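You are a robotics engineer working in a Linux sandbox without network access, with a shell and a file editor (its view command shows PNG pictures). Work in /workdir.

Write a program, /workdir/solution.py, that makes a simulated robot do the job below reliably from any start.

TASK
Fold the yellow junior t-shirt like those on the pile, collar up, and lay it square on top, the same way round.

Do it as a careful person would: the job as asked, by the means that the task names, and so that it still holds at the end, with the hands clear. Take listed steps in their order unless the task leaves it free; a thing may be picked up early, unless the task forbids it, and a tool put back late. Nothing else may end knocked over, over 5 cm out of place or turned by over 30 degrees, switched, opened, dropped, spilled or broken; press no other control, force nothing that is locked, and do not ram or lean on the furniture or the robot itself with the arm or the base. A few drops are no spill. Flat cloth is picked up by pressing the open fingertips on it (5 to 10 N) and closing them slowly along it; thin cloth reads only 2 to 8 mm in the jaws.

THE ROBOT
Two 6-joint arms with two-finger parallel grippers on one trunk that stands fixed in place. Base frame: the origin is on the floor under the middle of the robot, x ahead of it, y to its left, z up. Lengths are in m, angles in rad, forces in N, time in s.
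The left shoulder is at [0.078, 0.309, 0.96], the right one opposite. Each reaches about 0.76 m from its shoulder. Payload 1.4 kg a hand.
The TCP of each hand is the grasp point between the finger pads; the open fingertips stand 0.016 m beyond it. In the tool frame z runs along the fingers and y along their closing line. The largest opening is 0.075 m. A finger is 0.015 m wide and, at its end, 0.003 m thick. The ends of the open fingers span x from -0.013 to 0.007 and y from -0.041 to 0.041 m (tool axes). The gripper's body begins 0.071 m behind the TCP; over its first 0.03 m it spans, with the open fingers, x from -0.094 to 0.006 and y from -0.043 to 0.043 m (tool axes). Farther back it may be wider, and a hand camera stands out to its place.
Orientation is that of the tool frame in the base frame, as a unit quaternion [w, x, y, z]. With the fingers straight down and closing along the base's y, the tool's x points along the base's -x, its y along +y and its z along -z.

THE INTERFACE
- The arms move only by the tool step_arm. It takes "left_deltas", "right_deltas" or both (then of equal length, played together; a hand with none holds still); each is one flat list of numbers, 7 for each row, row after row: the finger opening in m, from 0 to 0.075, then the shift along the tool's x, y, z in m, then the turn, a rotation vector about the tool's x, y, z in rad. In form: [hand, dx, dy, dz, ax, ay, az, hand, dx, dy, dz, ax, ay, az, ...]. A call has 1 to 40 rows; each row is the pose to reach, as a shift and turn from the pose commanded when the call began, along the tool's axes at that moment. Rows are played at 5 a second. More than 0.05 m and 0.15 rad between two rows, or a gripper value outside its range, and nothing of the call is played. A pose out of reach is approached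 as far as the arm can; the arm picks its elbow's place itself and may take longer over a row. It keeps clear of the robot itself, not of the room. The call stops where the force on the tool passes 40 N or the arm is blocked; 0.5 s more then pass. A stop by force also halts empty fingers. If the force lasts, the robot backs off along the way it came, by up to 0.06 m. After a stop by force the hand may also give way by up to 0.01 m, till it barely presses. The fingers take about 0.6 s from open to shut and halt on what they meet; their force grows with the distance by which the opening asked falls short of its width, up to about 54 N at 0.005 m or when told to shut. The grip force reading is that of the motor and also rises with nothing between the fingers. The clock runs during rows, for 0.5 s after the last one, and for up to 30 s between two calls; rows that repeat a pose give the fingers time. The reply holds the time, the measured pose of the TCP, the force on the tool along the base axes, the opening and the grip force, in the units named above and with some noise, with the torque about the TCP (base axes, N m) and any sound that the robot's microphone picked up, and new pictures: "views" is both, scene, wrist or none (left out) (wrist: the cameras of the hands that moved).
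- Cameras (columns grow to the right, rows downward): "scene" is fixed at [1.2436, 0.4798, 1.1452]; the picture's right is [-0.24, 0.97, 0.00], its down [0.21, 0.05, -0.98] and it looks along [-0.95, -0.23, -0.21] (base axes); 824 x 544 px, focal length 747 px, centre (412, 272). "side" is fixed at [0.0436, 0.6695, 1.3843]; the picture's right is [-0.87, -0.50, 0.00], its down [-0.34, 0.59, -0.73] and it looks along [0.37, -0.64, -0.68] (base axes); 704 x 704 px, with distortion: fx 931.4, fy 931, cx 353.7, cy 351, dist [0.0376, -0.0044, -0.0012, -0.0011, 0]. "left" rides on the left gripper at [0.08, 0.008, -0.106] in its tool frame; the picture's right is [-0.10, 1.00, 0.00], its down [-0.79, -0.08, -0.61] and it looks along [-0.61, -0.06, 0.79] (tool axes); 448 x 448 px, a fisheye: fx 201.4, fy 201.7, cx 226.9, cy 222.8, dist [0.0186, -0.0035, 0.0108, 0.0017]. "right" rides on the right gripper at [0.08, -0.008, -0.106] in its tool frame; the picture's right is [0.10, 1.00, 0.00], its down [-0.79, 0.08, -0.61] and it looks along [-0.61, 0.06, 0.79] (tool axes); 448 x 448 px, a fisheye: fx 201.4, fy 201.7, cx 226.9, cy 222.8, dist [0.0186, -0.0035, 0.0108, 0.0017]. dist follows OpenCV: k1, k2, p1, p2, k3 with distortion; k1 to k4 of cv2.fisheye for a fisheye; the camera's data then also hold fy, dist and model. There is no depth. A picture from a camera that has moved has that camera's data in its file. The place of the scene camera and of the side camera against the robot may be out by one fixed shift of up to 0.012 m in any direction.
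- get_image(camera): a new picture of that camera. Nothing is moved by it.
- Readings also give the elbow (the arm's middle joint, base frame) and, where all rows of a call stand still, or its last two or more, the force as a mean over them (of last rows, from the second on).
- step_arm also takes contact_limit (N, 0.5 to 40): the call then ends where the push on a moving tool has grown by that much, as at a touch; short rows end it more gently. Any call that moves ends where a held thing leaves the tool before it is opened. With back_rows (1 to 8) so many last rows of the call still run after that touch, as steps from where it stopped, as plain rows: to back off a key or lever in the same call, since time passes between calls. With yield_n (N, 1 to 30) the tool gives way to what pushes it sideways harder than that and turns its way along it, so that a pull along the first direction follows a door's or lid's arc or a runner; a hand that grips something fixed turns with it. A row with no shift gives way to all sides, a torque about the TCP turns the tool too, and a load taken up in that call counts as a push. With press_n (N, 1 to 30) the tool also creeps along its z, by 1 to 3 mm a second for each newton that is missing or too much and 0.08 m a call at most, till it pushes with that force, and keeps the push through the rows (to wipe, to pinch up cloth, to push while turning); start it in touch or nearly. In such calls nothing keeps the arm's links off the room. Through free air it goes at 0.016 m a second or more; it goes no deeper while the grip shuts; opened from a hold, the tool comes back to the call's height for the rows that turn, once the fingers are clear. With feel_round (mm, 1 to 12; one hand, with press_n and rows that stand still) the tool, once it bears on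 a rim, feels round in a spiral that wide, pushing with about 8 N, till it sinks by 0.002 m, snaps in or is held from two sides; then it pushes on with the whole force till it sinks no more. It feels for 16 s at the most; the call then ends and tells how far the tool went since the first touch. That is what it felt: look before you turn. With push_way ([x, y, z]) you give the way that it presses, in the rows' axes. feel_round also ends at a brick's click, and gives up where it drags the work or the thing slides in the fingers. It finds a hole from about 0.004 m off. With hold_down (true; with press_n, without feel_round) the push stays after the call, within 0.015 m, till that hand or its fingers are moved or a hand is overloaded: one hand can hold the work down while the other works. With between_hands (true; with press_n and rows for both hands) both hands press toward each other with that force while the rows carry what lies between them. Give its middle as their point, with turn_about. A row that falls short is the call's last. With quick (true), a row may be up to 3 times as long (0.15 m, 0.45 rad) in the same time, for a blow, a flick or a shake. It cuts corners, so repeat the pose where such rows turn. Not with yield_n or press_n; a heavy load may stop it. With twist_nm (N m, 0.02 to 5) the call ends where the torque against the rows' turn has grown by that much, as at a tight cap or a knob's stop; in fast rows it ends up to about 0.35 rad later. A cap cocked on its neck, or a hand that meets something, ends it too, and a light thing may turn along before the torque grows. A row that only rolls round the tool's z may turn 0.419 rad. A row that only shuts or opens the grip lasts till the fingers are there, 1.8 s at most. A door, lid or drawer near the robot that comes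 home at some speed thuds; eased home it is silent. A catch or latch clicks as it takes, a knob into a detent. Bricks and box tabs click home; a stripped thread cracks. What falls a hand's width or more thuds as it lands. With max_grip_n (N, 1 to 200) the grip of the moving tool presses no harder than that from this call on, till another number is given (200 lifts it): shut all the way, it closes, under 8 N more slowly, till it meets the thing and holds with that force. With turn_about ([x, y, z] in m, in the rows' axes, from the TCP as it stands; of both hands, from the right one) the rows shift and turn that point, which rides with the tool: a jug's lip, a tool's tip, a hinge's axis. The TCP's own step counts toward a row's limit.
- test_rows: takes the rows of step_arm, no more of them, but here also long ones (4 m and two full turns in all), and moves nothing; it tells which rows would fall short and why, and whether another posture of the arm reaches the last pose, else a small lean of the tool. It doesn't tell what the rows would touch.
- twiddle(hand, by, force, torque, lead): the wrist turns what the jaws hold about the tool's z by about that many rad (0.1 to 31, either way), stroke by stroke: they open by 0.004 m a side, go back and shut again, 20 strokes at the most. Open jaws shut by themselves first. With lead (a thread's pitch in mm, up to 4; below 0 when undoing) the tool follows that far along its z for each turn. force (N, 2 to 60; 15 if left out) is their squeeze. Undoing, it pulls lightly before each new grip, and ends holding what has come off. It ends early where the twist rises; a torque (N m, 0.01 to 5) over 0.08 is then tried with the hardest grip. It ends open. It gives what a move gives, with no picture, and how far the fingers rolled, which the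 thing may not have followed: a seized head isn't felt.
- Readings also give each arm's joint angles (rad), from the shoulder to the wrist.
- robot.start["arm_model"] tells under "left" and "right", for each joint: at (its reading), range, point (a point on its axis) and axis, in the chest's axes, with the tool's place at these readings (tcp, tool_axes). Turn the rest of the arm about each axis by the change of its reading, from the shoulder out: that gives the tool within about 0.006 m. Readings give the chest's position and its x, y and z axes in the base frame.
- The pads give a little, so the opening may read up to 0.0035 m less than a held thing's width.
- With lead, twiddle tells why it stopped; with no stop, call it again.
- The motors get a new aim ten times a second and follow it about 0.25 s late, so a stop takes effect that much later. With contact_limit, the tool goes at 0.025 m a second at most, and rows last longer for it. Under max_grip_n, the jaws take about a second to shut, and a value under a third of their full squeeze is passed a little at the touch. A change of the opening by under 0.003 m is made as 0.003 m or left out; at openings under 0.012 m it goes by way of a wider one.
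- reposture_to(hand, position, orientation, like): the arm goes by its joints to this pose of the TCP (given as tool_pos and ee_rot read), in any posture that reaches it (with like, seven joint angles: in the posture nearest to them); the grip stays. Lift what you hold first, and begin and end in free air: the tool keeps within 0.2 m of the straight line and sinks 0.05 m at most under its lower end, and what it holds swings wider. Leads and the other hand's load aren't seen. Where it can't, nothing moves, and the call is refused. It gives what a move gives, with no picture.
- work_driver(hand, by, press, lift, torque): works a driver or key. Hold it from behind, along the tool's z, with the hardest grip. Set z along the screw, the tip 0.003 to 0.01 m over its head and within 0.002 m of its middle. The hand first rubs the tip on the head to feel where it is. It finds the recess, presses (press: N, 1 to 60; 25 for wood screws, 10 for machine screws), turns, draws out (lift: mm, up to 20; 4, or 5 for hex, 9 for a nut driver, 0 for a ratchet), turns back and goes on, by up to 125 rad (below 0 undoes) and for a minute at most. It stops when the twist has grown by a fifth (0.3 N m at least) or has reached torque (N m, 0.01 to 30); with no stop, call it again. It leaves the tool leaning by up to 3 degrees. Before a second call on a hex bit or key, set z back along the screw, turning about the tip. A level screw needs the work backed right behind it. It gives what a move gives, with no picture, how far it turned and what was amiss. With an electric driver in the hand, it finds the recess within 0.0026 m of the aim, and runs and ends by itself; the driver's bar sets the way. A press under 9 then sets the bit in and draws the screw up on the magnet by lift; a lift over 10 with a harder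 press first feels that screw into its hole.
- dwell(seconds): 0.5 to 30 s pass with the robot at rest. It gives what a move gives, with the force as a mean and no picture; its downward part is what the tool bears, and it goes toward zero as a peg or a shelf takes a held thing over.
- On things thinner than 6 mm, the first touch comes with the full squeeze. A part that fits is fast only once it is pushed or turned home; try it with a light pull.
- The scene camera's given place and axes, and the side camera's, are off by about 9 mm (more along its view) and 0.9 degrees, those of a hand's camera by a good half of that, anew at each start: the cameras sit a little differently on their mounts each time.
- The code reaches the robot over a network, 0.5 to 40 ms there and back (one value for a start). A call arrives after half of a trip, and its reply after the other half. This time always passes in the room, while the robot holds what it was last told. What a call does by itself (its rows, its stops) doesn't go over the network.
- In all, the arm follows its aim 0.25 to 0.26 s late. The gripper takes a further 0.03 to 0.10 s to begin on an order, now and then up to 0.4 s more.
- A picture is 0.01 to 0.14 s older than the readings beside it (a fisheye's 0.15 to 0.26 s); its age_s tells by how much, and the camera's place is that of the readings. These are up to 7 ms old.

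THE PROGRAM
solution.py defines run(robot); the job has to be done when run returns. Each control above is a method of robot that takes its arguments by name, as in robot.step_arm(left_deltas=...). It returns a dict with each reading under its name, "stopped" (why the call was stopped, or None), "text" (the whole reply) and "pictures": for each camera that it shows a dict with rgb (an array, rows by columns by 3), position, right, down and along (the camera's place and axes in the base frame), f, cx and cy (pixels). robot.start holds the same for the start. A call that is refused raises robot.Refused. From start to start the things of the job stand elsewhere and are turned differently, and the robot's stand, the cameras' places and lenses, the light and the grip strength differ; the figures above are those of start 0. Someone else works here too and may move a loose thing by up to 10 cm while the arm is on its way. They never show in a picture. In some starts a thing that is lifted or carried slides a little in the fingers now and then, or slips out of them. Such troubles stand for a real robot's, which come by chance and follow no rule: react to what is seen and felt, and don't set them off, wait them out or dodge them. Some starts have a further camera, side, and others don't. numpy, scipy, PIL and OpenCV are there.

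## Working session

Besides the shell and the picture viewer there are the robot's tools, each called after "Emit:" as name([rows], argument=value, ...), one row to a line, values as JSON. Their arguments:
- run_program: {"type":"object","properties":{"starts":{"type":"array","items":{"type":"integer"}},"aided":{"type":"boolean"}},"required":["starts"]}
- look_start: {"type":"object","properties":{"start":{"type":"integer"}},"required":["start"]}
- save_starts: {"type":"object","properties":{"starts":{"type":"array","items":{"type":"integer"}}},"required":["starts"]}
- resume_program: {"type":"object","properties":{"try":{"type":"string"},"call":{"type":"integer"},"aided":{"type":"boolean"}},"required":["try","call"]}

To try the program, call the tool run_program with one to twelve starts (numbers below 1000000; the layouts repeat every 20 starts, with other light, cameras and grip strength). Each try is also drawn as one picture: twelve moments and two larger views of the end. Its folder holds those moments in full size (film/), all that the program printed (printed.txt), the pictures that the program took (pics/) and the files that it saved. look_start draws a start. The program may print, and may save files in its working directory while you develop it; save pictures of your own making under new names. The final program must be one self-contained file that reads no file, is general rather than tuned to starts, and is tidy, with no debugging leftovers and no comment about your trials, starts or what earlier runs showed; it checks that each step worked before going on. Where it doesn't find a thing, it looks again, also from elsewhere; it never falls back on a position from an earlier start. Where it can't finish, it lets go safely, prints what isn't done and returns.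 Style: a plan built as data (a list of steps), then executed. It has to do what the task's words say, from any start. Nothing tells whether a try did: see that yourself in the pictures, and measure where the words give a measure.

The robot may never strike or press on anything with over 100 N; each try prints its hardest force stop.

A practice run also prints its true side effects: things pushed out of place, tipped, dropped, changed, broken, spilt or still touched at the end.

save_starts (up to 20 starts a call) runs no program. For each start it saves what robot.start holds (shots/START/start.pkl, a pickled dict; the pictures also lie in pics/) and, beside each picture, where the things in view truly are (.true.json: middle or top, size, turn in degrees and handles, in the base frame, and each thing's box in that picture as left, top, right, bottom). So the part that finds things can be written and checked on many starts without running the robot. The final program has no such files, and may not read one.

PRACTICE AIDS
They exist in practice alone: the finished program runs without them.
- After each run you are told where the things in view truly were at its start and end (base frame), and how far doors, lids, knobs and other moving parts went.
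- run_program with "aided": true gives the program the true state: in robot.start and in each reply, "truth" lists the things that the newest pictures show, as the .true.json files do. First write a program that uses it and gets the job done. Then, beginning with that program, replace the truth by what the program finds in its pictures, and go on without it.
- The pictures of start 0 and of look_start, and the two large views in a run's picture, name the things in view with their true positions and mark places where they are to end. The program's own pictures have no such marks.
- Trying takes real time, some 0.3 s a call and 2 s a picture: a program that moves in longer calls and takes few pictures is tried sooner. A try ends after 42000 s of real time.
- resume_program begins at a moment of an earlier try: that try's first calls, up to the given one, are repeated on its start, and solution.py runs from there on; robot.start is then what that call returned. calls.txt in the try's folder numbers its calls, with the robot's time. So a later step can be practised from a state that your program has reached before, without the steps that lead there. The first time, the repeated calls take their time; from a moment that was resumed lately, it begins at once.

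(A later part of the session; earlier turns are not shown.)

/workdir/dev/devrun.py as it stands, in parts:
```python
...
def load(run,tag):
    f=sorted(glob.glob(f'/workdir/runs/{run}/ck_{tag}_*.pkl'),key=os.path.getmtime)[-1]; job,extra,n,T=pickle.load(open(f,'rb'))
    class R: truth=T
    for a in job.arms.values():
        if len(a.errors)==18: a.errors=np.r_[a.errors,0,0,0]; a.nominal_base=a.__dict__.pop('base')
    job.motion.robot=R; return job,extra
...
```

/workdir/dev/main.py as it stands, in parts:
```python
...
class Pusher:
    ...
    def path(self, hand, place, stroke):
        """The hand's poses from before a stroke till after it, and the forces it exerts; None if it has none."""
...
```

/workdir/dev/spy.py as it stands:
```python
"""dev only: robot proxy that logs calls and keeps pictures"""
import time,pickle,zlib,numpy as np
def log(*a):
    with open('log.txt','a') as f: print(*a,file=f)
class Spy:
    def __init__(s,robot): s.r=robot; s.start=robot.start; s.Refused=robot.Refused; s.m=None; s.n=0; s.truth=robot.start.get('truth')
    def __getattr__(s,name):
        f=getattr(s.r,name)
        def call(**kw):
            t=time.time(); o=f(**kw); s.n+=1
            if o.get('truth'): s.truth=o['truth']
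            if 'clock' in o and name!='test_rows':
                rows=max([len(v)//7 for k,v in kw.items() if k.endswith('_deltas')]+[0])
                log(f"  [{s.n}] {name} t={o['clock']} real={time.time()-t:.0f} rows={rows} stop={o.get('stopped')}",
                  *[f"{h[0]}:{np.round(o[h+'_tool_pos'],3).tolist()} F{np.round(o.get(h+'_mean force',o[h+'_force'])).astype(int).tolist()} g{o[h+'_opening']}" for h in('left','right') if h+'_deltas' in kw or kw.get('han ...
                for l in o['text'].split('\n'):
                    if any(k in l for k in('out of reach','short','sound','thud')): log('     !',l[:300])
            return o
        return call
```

```bash
cd /workdir; cut -c1-260 runs/095_start116/log.txt | tail -40; df -h /workdir | tail -1; nproc; free -g
```

```text
    sink 0.0047
  [112] step_arm t=267.1 real=0 rows=1 stop=None r:[0.336, -0.178, 0.758] F[-4, 0, 10] g0.0015
    sink 0.0008
    level 0.0001
  [113] step_arm t=268.0 real=1 rows=2 stop=None r:[0.335, -0.179, 0.76] F[-1, 1, -2] g0.0015
  [114] step_arm t=269.2 real=1 rows=3 stop=None r:[0.359, -0.191, 0.764] F[-1, -1, 1] g0.0015
  [115] step_arm t=270.5 real=3 rows=4 stop=None r:[0.401, -0.205, 0.763] F[-4, -3, 2] g0.0015
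  [116] step_arm t=271.6 real=3 rows=3 stop=None r:[0.433, -0.218, 0.761] F[-4, -1, 2] g0.0015
  [117] step_arm t=272.9 real=3 rows=4 stop=None r:[0.471, -0.233, 0.762] F[-6, -2, 2] g0.0015
  [118] step_arm t=274.2 real=3 rows=4 stop=None r:[0.502, -0.26, 0.761] F[-5, -1, 2] g0.0015
  [119] step_arm t=275.5 real=1 rows=4 stop=None r:[0.495, -0.226, 0.761] F[-3, -2, 0] g0.0015
    how {'z': [-1, 2, 1, 0, 1, -1], 'al': [0, 3, 6, 3, 1, 2], 'lead': 4, 'tilt': 14, 'lean': 0, 'cam': -4, 'end': [499, -262]}
  [120] step_arm t=277.4 real=1 rows=7 stop=None r:[0.492, -0.227, 0.908] F[-1, 0, -1] g0.0015
   stroke right Stroke(face=np.int64(3), side=np.float64(0.049777777777777775), distance=np.float64(0.095)) Place(middle=array([ 0.479, -0.368,  0.   ]), heading=np.float64(0.2275868604950756))
  [121] step_arm t=284.4 real=5 rows=32 stop=None l:[0.342, 0.411, 0.988] F[-2, -1, -1] g0.0144 r:[0.473, -0.451, 0.936] F[-4, 2, -2] g0.0144
  pile (0.472 -0.365 5) true (0.472 -0.366 7) (0.473 -0.361 8) (0.479 -0.364 7)
  [122] step_arm t=285.6 real=1 rows=3 stop=None l:[0.342, 0.411, 0.988] F[-2, -1, -1] g0.0144 r:[0.439, -0.506, 0.911] F[-1, 1, 0] g0.0026
  [123] step_arm t=287.6 real=1 rows=7 stop=None r:[0.44, -0.508, 0.806] F[-4, 3, 1] g0.0026
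  [124] step_arm t=288.7 real=1 rows=3 stop=None r:[0.441, -0.509, 0.769] F[-1, 1, 1] g0.0026
  [125] step_arm t=289.4 real=0 rows=1 stop=None r:[0.442, -0.51, 0.763] F[-1, 0, 2] g0.0026
    sink 0.0060
  [126] step_arm t=290.1 real=0 rows=1 stop=None r:[0.442, -0.51, 0.758] F[0, 0, 2] g0.0026
    sink 0.0046
  [127] step_arm t=290.8 real=1 rows=1 stop=None r:[0.442, -0.51, 0.758] F[-2, 0, 5] g0.0022
    sink 0.0006
    level -0.0002
  [128] step_arm t=291.9 real=1 rows=3 stop=None r:[0.442, -0.508, 0.76] F[2, -2, -1] g0.0026
  [129] step_arm t=293.1 real=1 rows=3 stop=None r:[0.438, -0.479, 0.759] F[3, -3, 0] g0.0026
  [130] step_arm t=294.1 real=2 rows=2 stop=None r:[0.426, -0.467, 0.76] F[4, -5, -1] g0.0026
  [131] step_arm t=294.8 real=1 rows=1 stop=None r:[0.42, -0.458, 0.76] F[4, -4, -2] g0.0026
  [132] step_arm t=295.5 real=2 rows=1 stop=None r:[0.414, -0.448, 0.759] F[3, -3, -2] g0.0026
  [133] step_arm t=296.2 real=1 rows=1 stop=None r:[0.412, -0.441, 0.76] F[3, -3, -2] g0.0026
  [134] step_arm t=297.5 real=2 rows=4 stop=None r:[0.41, -0.475, 0.765] F[1, 0, 0] g0.0026
    how {'z': [-1, -1, -1, -1, -1, -1], 'al': [-1, 3, 3, 3, 4, 1], 'lead': 4, 'tilt': 14, 'lean': 0, 'cam': 8, 'end': [410, -433]}
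  [135] step_arm t=299.4 real=1 rows=7 stop=None r:[0.406, -0.473, 0.907] F[0, -2, -2] g0.0026
   stroke right Stroke(face=np.int64(1), side=np.float64(0.04266666666666666), distance=np.float64(0.028999999999999998)) Place(middle=array([ 0.473, -0.338,  0.   ]), heading=np.float64(-0.1078935016294949))
  [136] step_arm t=305.0 real=5 rows=25 stop=None l:[0.342, 0.412, 0.988] F[-2, -1, -1] g0.0144 r:[0.474, -0.258, 0.927] F[3, 0, -1] g0.0155
  pile (0.472 -0.336 -9) true (0.470 -0.337 -8) (0.469 -0.343 -7) (0.474 -0.347 -8)
>> done
  final open 0.26 hem [[0.463, 0.296, 0.747], [0.309, 0.327, 0.75]] sleeves [[0.318, 0.214, 0.745], [0.528, 0.27, 0.743]] neck [0.415, 0.239, 0.742] corners [[0.309, 0.327, 0.75], [0.308, 0.194, 0.749], [0.59, 0.166, 0.773], [0.616, 0.207, 0.77]] top 0.794 (0.
/dev/vda        252G   21G   61G  26% /
2
               total        used        free      shared  buff/cache   available
Mem:               3           0           2           0           1           3
Swap:              0           0           0
```

```bash
cd /workdir/dev; rm -f ../v/s.png; python3 laid.py l 400 95 2>&1 | cut -c1-250; cat ../runs/095_start103/printed.txt | head; python3 - <<'E'
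import sys; sys.path.insert(0,'/workdir/dev')
from devrun import *
job,_=load('095_start103','laid')
import pprint; pprint.pprint(job.motion.robot.truth)
E
```

```text
095_start103 mid [2, 5, 12] size None yaw None corners [[108, 96, 7], [-104, 93, 18], [-104, -59, 10], [109, -88, 7]] top 0.833
095_start104 mid [0, 0, 12] size None yaw None corners [[97, 105, 13], [-91, 83, 18], [-105, -89, 21], [105, -99, 0]] top 0.84
095_start106 mid [3, 4, 13] size None yaw None corners [[107, 95, 4], [-97, 91, 28], [-92, -82, 16], [101, -88, 10]] top 0.839
095_start107 mid [-3, 5, 11] size None yaw None corners [[97, 104, 12], [-106, 92, 12], [-109, -66, 23], [112, -91, 5]] top 0.831
095_start110 mid [5, 3, 12] size None yaw None corners [[116, -95, 12], [101, 113, 8], [-101, 91, 13], [-99, -83, 21]] top 0.836
095_start113 mid [-6, 6, 11] size None yaw None corners [[100, 102, 13], [-102, 98, 18], [-111, -74, 16], [97, -90, 20]] top 0.831
095_start114 mid [-2, 9, 11] size None yaw None corners [[105, 97, 3], [-110, 103, 12], [-113, -68, 9], [117, -93, 1]] top 0.828
095_start118 mid [3, 3, 13] size None yaw None corners [[109, 96, 4], [-98, 95, 13], [-96, -75, 20], [98, -104, 9]] top 0.842
095_start119 mid [-5, 2, 12] size None yaw None corners [[107, 103, 7], [-107, 97, 10], [-117, -67, 24], [110, -93, 13]] top 0.831
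095_start124 mid [4, 0, 13] size None yaw None corners [[108, 97, 12], [-96, 90, 24], [-96, -83, 14], [100, -98, 7]] top 0.835
095_start126 mid [1, 6, 12] size None yaw None corners [[104, 108, 1], [-101, 91, 19], [-90, -82, 15], [119, -89, 5]] top 0.838
The shirt lies folded on the pile.
[{'centre': [0.419, -0.307, 0.814],
  'corners': [[0.367, -0.178, 0.809],
              [0.301, -0.379, 0.82],
              [0.445, -0.429, 0.812],
              [0.542, -0.237, 0.809]],
  'lies_open': 0.28,
  'name': 'yellow junior t-shirt',
  'neck': [0.451, -0.198, 0.802],
  'own_corners': [[0.429, -0.228, 0.804],
                  [0.462, -0.238, 0.812],
                  [0.425, -0.254, 0.803],
                  [0.473, -0.31, 0.814]],
  'top_z': 0.833},
 {'centre': [0.423, -0.311, 0.792],
  'foot_top_z': [0.782, 0.802],
  'name': 'folded yellow t-shirt',
  'size': [0.189, 0.229, 0.021],
  'tilt': 0,
  'yaw': -19.0},
 {'centre': [0.424, -0.313, 0.771],
  'foot_top_z': [0.758, 0.783],
  'name': 'folded yellow t-shirt',
  'size': [0.189, 0.229, 0.021],
  'tilt': 0,
  'yaw': -18.0},
 {'centre': [0.429, -0.309, 0.75],
  'foot_top_z': [0.738, 0.762],
  'name': 'folded yellow t-shirt',
  'size': [0.189, 0.229, 0.021],
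  'tilt': 0,
  'yaw': -19.0}]
```

View /workdir/v/s.png

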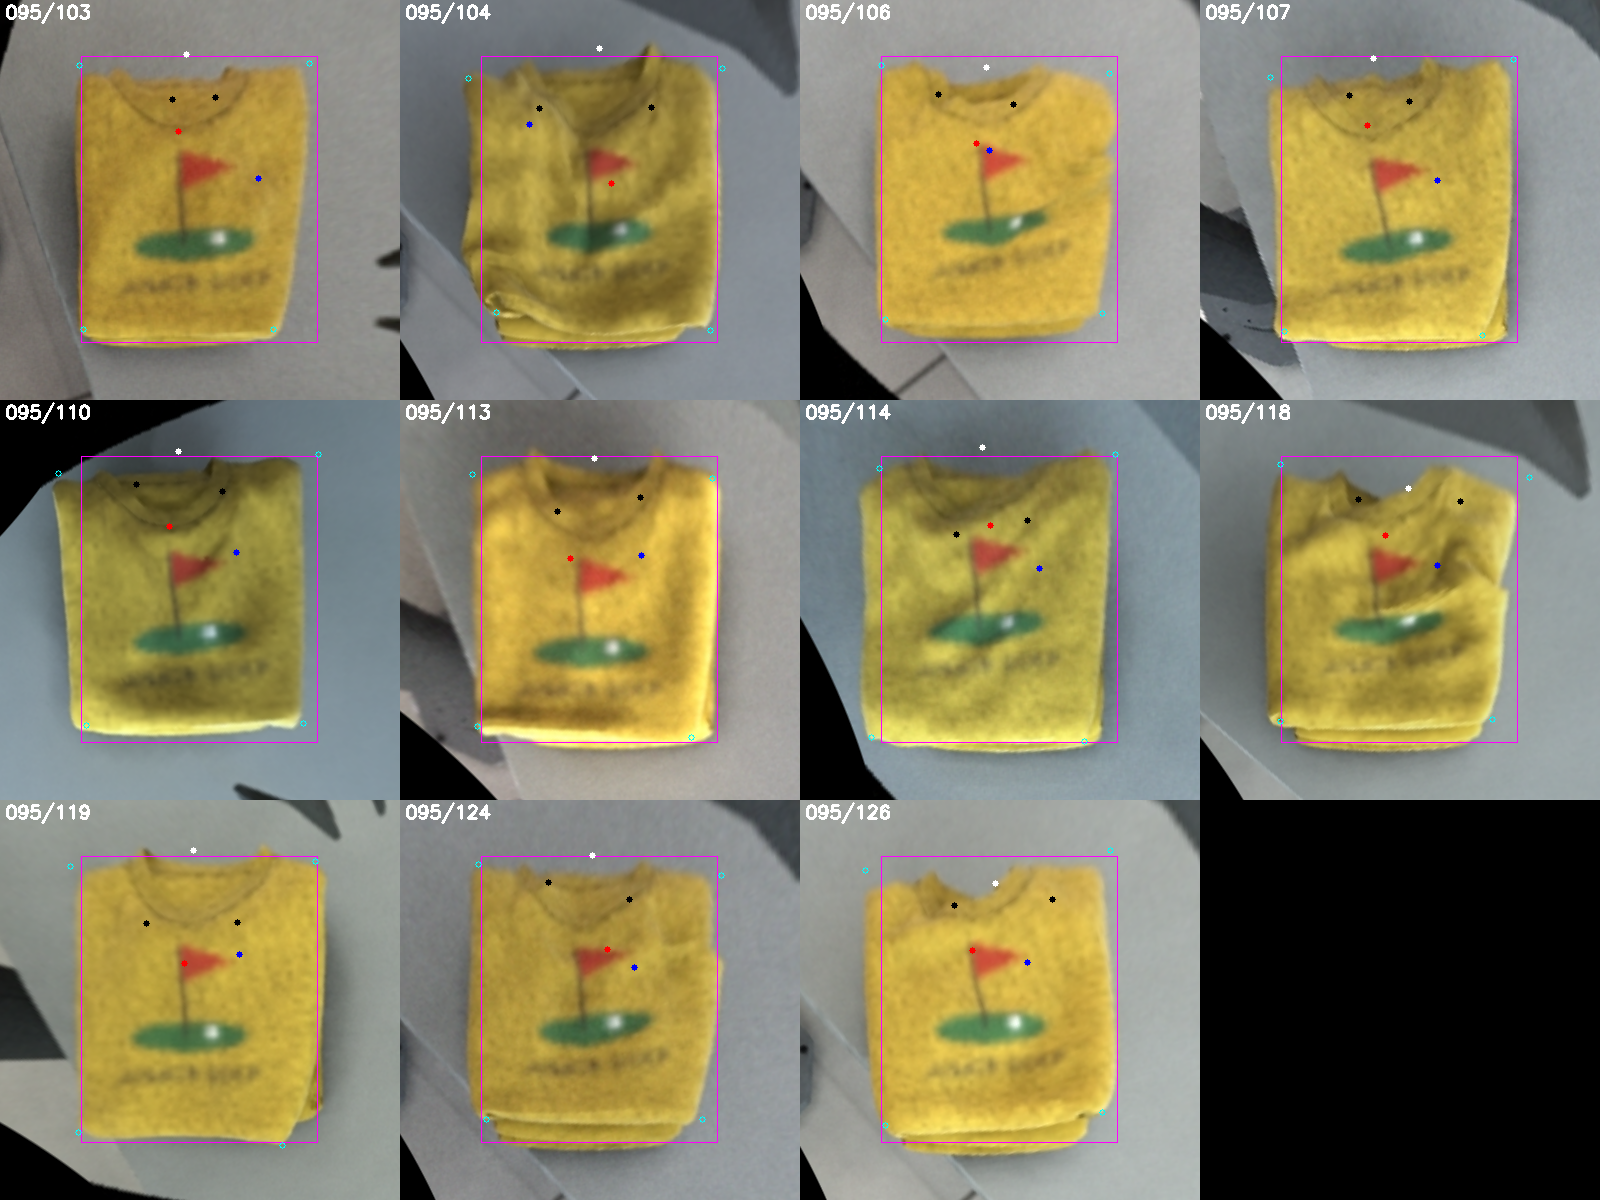

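```bash
cd /workdir; grep -nE "^>>|take cost|took|width|flat|truth" runs/095_start116/log.txt | cut -c1-260 | head -60; cat dev/states.py; sed -n '/print_195/,/heap_228/p' runs/095_start116/log.txt | cut -c1-220
```

```text
1:>> survey
11:>> open_out
14:  truth open 0.21 hem [[0.375, -0.045, 0.742], [0.421, -0.053, 0.742]] sleeves [[0.47, -0.1, 0.741], [0.378, 0.058, 0.741]] neck [0.466, 0.0, 0.741] corners [[0.378, 0.072, 0.745], [0.313, -0.045, 0.755], [0.479, -0.121, 0.75], [0.514, 0.02, 0.747]] top 0.8
16:   take cost 0.13
22:   took [0.0037, 0.0037]
24:   width 0.191 tension -0.000
26:   width 0.241 tension 0.006
28:   width 0.291 tension 0.003
30:   width 0.341 tension 0.002
32:   width 0.391 tension 0.007
34:   width 0.441 tension 0.024
40:>> spread
43:  truth open 0.65 hem [[0.36, 0.253, 0.743], [0.297, -0.016, 0.742]] sleeves [[0.495, -0.111, 0.751], [0.627, 0.32, 0.742]] neck [0.484, 0.125, 0.742] corners [[0.353, 0.26, 0.745], [0.295, -0.019, 0.751], [0.551, -0.116, 0.748], [0.641, 0.322, 0.753]] top 
45:   take cost 0.00
51:   took [0.0019, 0.0033]
53:   width 0.252 tension 0.003
55:   width 0.282 tension 0.013
61:>> fetch_pile
111:>> fold_in_half
114:  truth open 0.86 hem [[0.291, 0.249, 0.749], [0.268, -0.024, 0.742]] sleeves [[0.572, -0.097, 0.747], [0.579, 0.268, 0.741]] neck [0.661, 0.122, 0.742] corners [[0.269, 0.258, 0.745], [0.259, -0.026, 0.745], [0.58, -0.09, 0.75], [0.604, 0.316, 0.748]] top
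116:   flat Place(middle=array([0.559, 0.136, 0.   ]), heading=np.float64(4.440892098500626e-16)) [-0.146  0.17 ] 1.0 0.129304
117:   take cost 0.00
123:   took [0.003, 0.0015]
125:>> SETBACK Crumpled(Setback('a move ended early (stopped in row 19 (right hand): the held thing left the tool; the commanded pose is now the measured one)'))
132:>> open_out
135:  truth open 0.26 hem [[0.463, 0.296, 0.747], [0.309, 0.327, 0.75]] sleeves [[0.318, 0.214, 0.745], [0.528, 0.27, 0.743]] neck [0.415, 0.239, 0.742] corners [[0.309, 0.327, 0.75], [0.308, 0.194, 0.749], [0.59, 0.166, 0.773], [0.616, 0.207, 0.77]] top 0.794
137:   take cost 13.90
138:>> SETBACK Setback('the hands cannot reach the shirt')
140:>> open_out
143:  truth open 0.26 hem [[0.463, 0.296, 0.747], [0.309, 0.327, 0.75]] sleeves [[0.318, 0.214, 0.745], [0.528, 0.27, 0.743]] neck [0.415, 0.239, 0.742] corners [[0.309, 0.327, 0.75], [0.308, 0.194, 0.749], [0.59, 0.166, 0.773], [0.616, 0.207, 0.77]] top 0.794
145:   take cost 15.37
146:>> SETBACK Setback('the hands cannot reach the shirt')
148:>> open_out
151:  truth open 0.26 hem [[0.463, 0.296, 0.747], [0.309, 0.327, 0.75]] sleeves [[0.318, 0.214, 0.745], [0.528, 0.27, 0.743]] neck [0.415, 0.239, 0.742] corners [[0.309, 0.327, 0.75], [0.308, 0.194, 0.749], [0.59, 0.166, 0.773], [0.616, 0.207, 0.77]] top 0.794
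153:   take cost 12.06
154:>> SETBACK Setback('the hands cannot reach the shirt')
156:>> open_out
159:  truth open 0.26 hem [[0.463, 0.296, 0.747], [0.309, 0.327, 0.75]] sleeves [[0.318, 0.214, 0.745], [0.528, 0.27, 0.743]] neck [0.415, 0.239, 0.742] corners [[0.309, 0.327, 0.75], [0.308, 0.194, 0.749], [0.59, 0.166, 0.773], [0.616, 0.207, 0.77]] top 0.794
161:   take cost 11.03
162:>> SETBACK Setback('the hands cannot reach the shirt')
164:>> return_pile
209:>> done
#!/usr/bin/env python3
"""states.py size rundir..: top view (robot below) at each heap/hem/print checkpoint"""
from devrun import *
from geo import sheet
from laid import top
ims=[]
for d in sys.argv[2:]:
  for f in sorted([f for t in('heap','hem','print') for f in glob.glob(f'/workdir/runs/{d}/ck_{t}_*.pkl')],key=os.path.getmtime):
    job,_,n,T=pickle.load(open(f,'rb')); sh=[t for t in T if t['name'].startswith('yellow')][0]; place=Place(job.middle,0)
    v=min(job.calibration.views[-4:],key=lambda v:length(at(v.position-job.middle,0))); im,px=top(v,place,.745,.3)
    for p,c in zip(sh['own_corners'],[(0,0,0),(0,0,0),(255,0,0),(0,0,255)]): cv2.circle(im,px(p),4,c,-1)
    cv2.putText(im,d.split('start')[1]+' '+os.path.basename(f).split('_')[1]+' %d'%n,(5,18),0,.6,(255,255,255),2); ims.append(im)
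sheet(ims,5,'/workdir/v/s.png',int(sys.argv[1]))
```

```bash
cd /workdir/dev; sed -n 112,134p ../runs/095_start116/log.txt | cut -c1-240; rm -f ../v/s.png; python3 states.py 380 095_start116; grep -h "took" ../runs/0{80,81,83,95}_start*/log.txt | wc -l; for d in ../runs/0{80,81,83,95}_start*; do echo $(basename $d) $(grep -h "took" $d/log.txt | tr -d ' \n' | sed 's/took/ /g'); done
```

```text
  [76] step_arm t=192.3 real=3 rows=13 stop=None l:[0.522, 0.289, 1.059] F[-5, 1, -3] g0.0155 r:[0.362, 0.043, 1.036] F[2, 3, 2] g0.0155
  [77] step_arm t=195.6 real=3 rows=13 stop=None l:[0.406, 0.248, 1.024] F[3, 0, 2] g0.0155 r:[0.451, -0.006, 1.042] F[2, 2, 1] g0.0155
  truth open 0.86 hem [[0.291, 0.249, 0.749], [0.268, -0.024, 0.742]] sleeves [[0.572, -0.097, 0.747], [0.579, 0.268, 0.741]] neck [0.661, 0.122, 0.742] corners [[0.269, 0.258, 0.745], [0.259, -0.026, 0.745], [0.58, -0.09, 0.75], [0.604, 0.
== CK print call 77 t=195.6
   flat Place(middle=array([0.559, 0.136, 0.   ]), heading=np.float64(4.440892098500626e-16)) [-0.146  0.17 ] 1.0 0.129304
   take cost 0.00
  [78] step_arm t=198.6 real=2 rows=7 stop=None l:[0.432, 0.264, 0.907] F[-1, 0, 0] g0.0318 r:[0.434, -0.013, 0.912] F[-5, -4, -2] g0.0326
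  [79] step_arm t=200.5 real=1 rows=7 stop=None l:[0.439, 0.263, 0.787] F[0, 1, 1] g0.0318 r:[0.438, -0.009, 0.795] F[0, -1, 1] g0.0326
  [80] step_arm t=201.8 real=5 rows=4 stop=None l:[0.44, 0.263, 0.756] F[0, 0, 5] g0.0318 r:[0.437, -0.01, 0.762] F[4, 3, 5] g0.0326
  [81] step_arm t=202.5 real=6 rows=1 stop=None l:[0.44, 0.263, 0.756] F[-2, 0, 8] g0.0318 r:[0.437, -0.009, 0.761] F[0, 0, 8] g0.0326
  [82] step_arm t=205.4 real=28 rows=8 stop=None l:[0.436, 0.264, 0.755] F[1, -2, 10] g0.003 r:[0.432, -0.011, 0.76] F[0, 1, 9] g0.0015
   took [0.003, 0.0015]
  [83] step_arm t=210.4 real=78 rows=19 stop=stopped in row 19 (right hand): the held thing left the tool; the commanded pose is now the measured one l:[0.452, 0.223, 1.033] F[1, 0, 1] g0.003 r:[0.667, 0.047, 1.067] F[1, 0, 1] g0.0
>> SETBACK Crumpled(Setback('a move ended early (stopped in row 19 (right hand): the held thing left the tool; the commanded pose is now the measured one)'))
  [85] step_arm t=211.3 real=6 rows=1 stop=None l:[0.452, 0.223, 1.043] F[5, 0, 1] g0.003 r:[0.668, 0.047, 1.067] F[3, 2, 0] g0.0
  [86] step_arm t=219.8 real=79 rows=39 stop=None l:[0.594, 0.201, 0.794] F[-1, 1, 1] g0.0026 r:[0.531, -0.07, 0.794] F[-3, -2, -1] g0.0
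  [87] step_arm t=221.1 real=15 rows=3 stop=None l:[0.595, 0.201, 0.793] F[-1, 1, 1] g0.0296 r:[0.532, -0.07, 0.794] F[-2, -1, 0] g0.03
  [88] step_arm t=222.2 real=10 rows=3 stop=None l:[0.585, 0.206, 0.826] F[6, 0, -1] g0.0296 r:[0.523, -0.081, 0.828] F[3, 1, -3] g0.03
  [89] step_arm t=223.5 real=1 rows=4 stop=None l:[0.584, 0.207, 0.908] F[8, -2, 1] g0.0296 r:[0.524, -0.081, 0.913] F[4, 3, 1] g0.03
  [90] step_arm t=224.2 real=0 rows=1 stop=None l:[0.581, 0.208, 0.923] F[2, 0, -1] g0.0296 r:[0.525, -0.081, 0.94] F[-4, -1, -2] g0.03
>> open_out
  [91] step_arm t=226.2 real=2 rows=7 stop=None l:[0.544, 0.238, 1.052] F[1, -1, -1] g0.0144 r:[0.387, -0.003, 1.078] F[3, 2, 2] g0.0152
  [92] step_arm t=228.2 real=2 rows=6 stop=None l:[0.438, 0.137, 1.054] F[4, -1, 3] g0.0144 r:[0.488, -0.053, 1.038] F[3, 3, 1] g0.0152
181
080_start141 [0.0034,0.0036] [0.0036,0.0029] [0.0032,0.0026] [0.0037,0.0058] [0.0061,0.0097]
080_start142 [0.0035,0.0038] [0.0032,0.003] [0.0024,0.0027] [0.0065,0.0062]
080_start143 [0.0037,0.003] [0.0034,0.0034] [0.0025,0.0023] [0.0072,0.0062]
080_start145 [0.0041,0.0036] [0.0032,0.0031] [0.0027,0.0021] [0.0062,0.006]
080_start147 [0.0035,0.0023] [0.0038,0.0038] [0.0023,0.002] [0.0064,0.0058]
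080_start148 [0.0034,0.0037] [0.0027,0.0031] [0.0034,0.0031] [0.0065,0.0065]
080_start149 [0.0036,0.0036] [0.002,0.0032] [0.002,0.002] [0.0036,0.0064] [0.006,0.0096]
080_start151 [0.0036,0.004] [0.0032,0.0029] [0.0022,0.0036] [0.0061,0.0061]
080_start152 [0.0037,0.0037] [0.0022,0.0033] [0.003,0.0025] [0.0045,0.0065] [0.0061,0.0084]
080_start154 [0.0038,0.0046] [0.003,0.0034] [0.0023,0.0027] [0.0068,0.0057]
081_start161 [0.0034,0.0036] [0.0029,0.0031] [0.0029,0.0024] [0.0058,0.0067]
081_start162 [0.0035,0.0035] [0.0025,0.003] [0.003,0.002] [0.0063,0.006]
081_start163 [0.0039,0.0062] [0.0018,0.0031] [0.0034,0.0021] [0.0036,0.0023] [0.0021,0.0021] [0.0031,0.0023] [0.0026,0.0034] [0.0031,0.0021] [0.0031,0.0018] [0.0073,0.0052]
081_start165 [0.0042,0.0038] [0.0032,0.0035] [0.0038,0.0024] [0.0066,0.0063]
081_start167 [0.0036,0.0034] [0.0031,0.0031] [0.0031,0.0021] [0.0062,0.0062]
081_start169 [0.0035,0.0037] [0.002,0.0033] [0.0035,0.0029] [0.0062,0.0062]
081_start170 [0.0033,0.0037] [0.003,0.003] [0.0033,0.003] [0.0063,0.0059]
081_start171 [0.0036,0.0042] [0.0022,0.0031] [0.0034,0.0025] [0.0059,0.0064]
081_start172 [0.0035,0.0038] [0.0022,0.0035] [0.0032,0.0022] [0.0062,0.0062]
081_start174 [0.0042,0.0035] [0.0035,0.0032] [0.0029,0.0029] [0.0064,0.0061]
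081_start176 [0.0036,0.004] [0.0038,0.0032] [0.0034,0.0027] [0.0063,0.0063]
081_start179 [0.0037,0.0043] [0.0025,0.0028] [0.0026,0.0025] [0.0061,0.0064]
083_start183 [0.0035,0.0039] [0.0035,0.0035] [0.0027,0.0027] [0.0062,0.0059]
083_start184 [0.0036,0.0036] [0.0032,0.0028]
083_start186 [0.0033,0.0041] [0.0022,0.003]
083_start187 [0.0039,0.0036] [0.0033,0.0036] [0.0021,0.0027] [0.0072,0.006]
083_start188 [0.0032,0.0032] [0.0029,0.0032] [0.0025,0.0022] [0.0065,0.0058]
083_start190 [0.0034,0.0038] [0.0042,0.0031] [0.0036,0.0023] [0.0068,0.006]
083_start191 [0.004,0.0041] [0.0032,0.0031] [0.0034,0.0031] [0.0052,0.0065]
083_start193 [0.0037,0.004] [0.0034,0.0037] [0.0031,0.0025] [0.0062,0.0062]
083_start194 [0.0034,0.005] [0.003,0.0032] [0.0034,0.0021] [0.0059,0.0066]
083_start198 [0.0042,0.0044] [0.0029,0.0029] [0.003,0.0029] [0.0061,0.0059]
095_start103 [0.0034,0.0034] [0.0031,0.0034] [0.0031,0.0023] [0.0061,0.0065]
095_start104 [0.0036,0.005] [0.0031,0.0029] [0.0022,0.0017] [0.0058,0.0065]
095_start106 [0.0032,0.0038] [0.0032,0.0029] [0.0035,0.0] [0.0035,0.0029] [0.007,0.0067]
095_start107 [0.004,0.003] [0.0033,0.0033] [0.0033,0.002] [0.0063,0.0063]
095_start110 [0.0037,0.0044] [0.0033,0.0033] [0.0041,0.003] [0.0067,0.0067]
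095_start113 [0.0038,0.0036] [0.0032,0.0032] [0.0032,0.002] [0.006,0.0064]
095_start114 [0.0033,0.0044] [0.003,0.0022] [0.0022,0.0022] [0.0059,0.0063]
095_start116 [0.0037,0.0037] [0.0019,0.0033] [0.003,0.0015]
095_start118 [0.0042,0.0042] [0.003,0.0034] [0.0038,0.003] [0.0065,0.0061]
095_start119 [0.0041,0.0039] [0.0027,0.0036] [0.0021,0.0027] [0.0058,0.006]
095_start124 [0.0036,0.0046] [0.0029,0.0029] [0.0027,0.0028] [0.0063,0.0064]
095_start126 [0.0036,0.0039] [0.0029,0.0036] [0.0032,0.0019] [0.006,0.0058]
```

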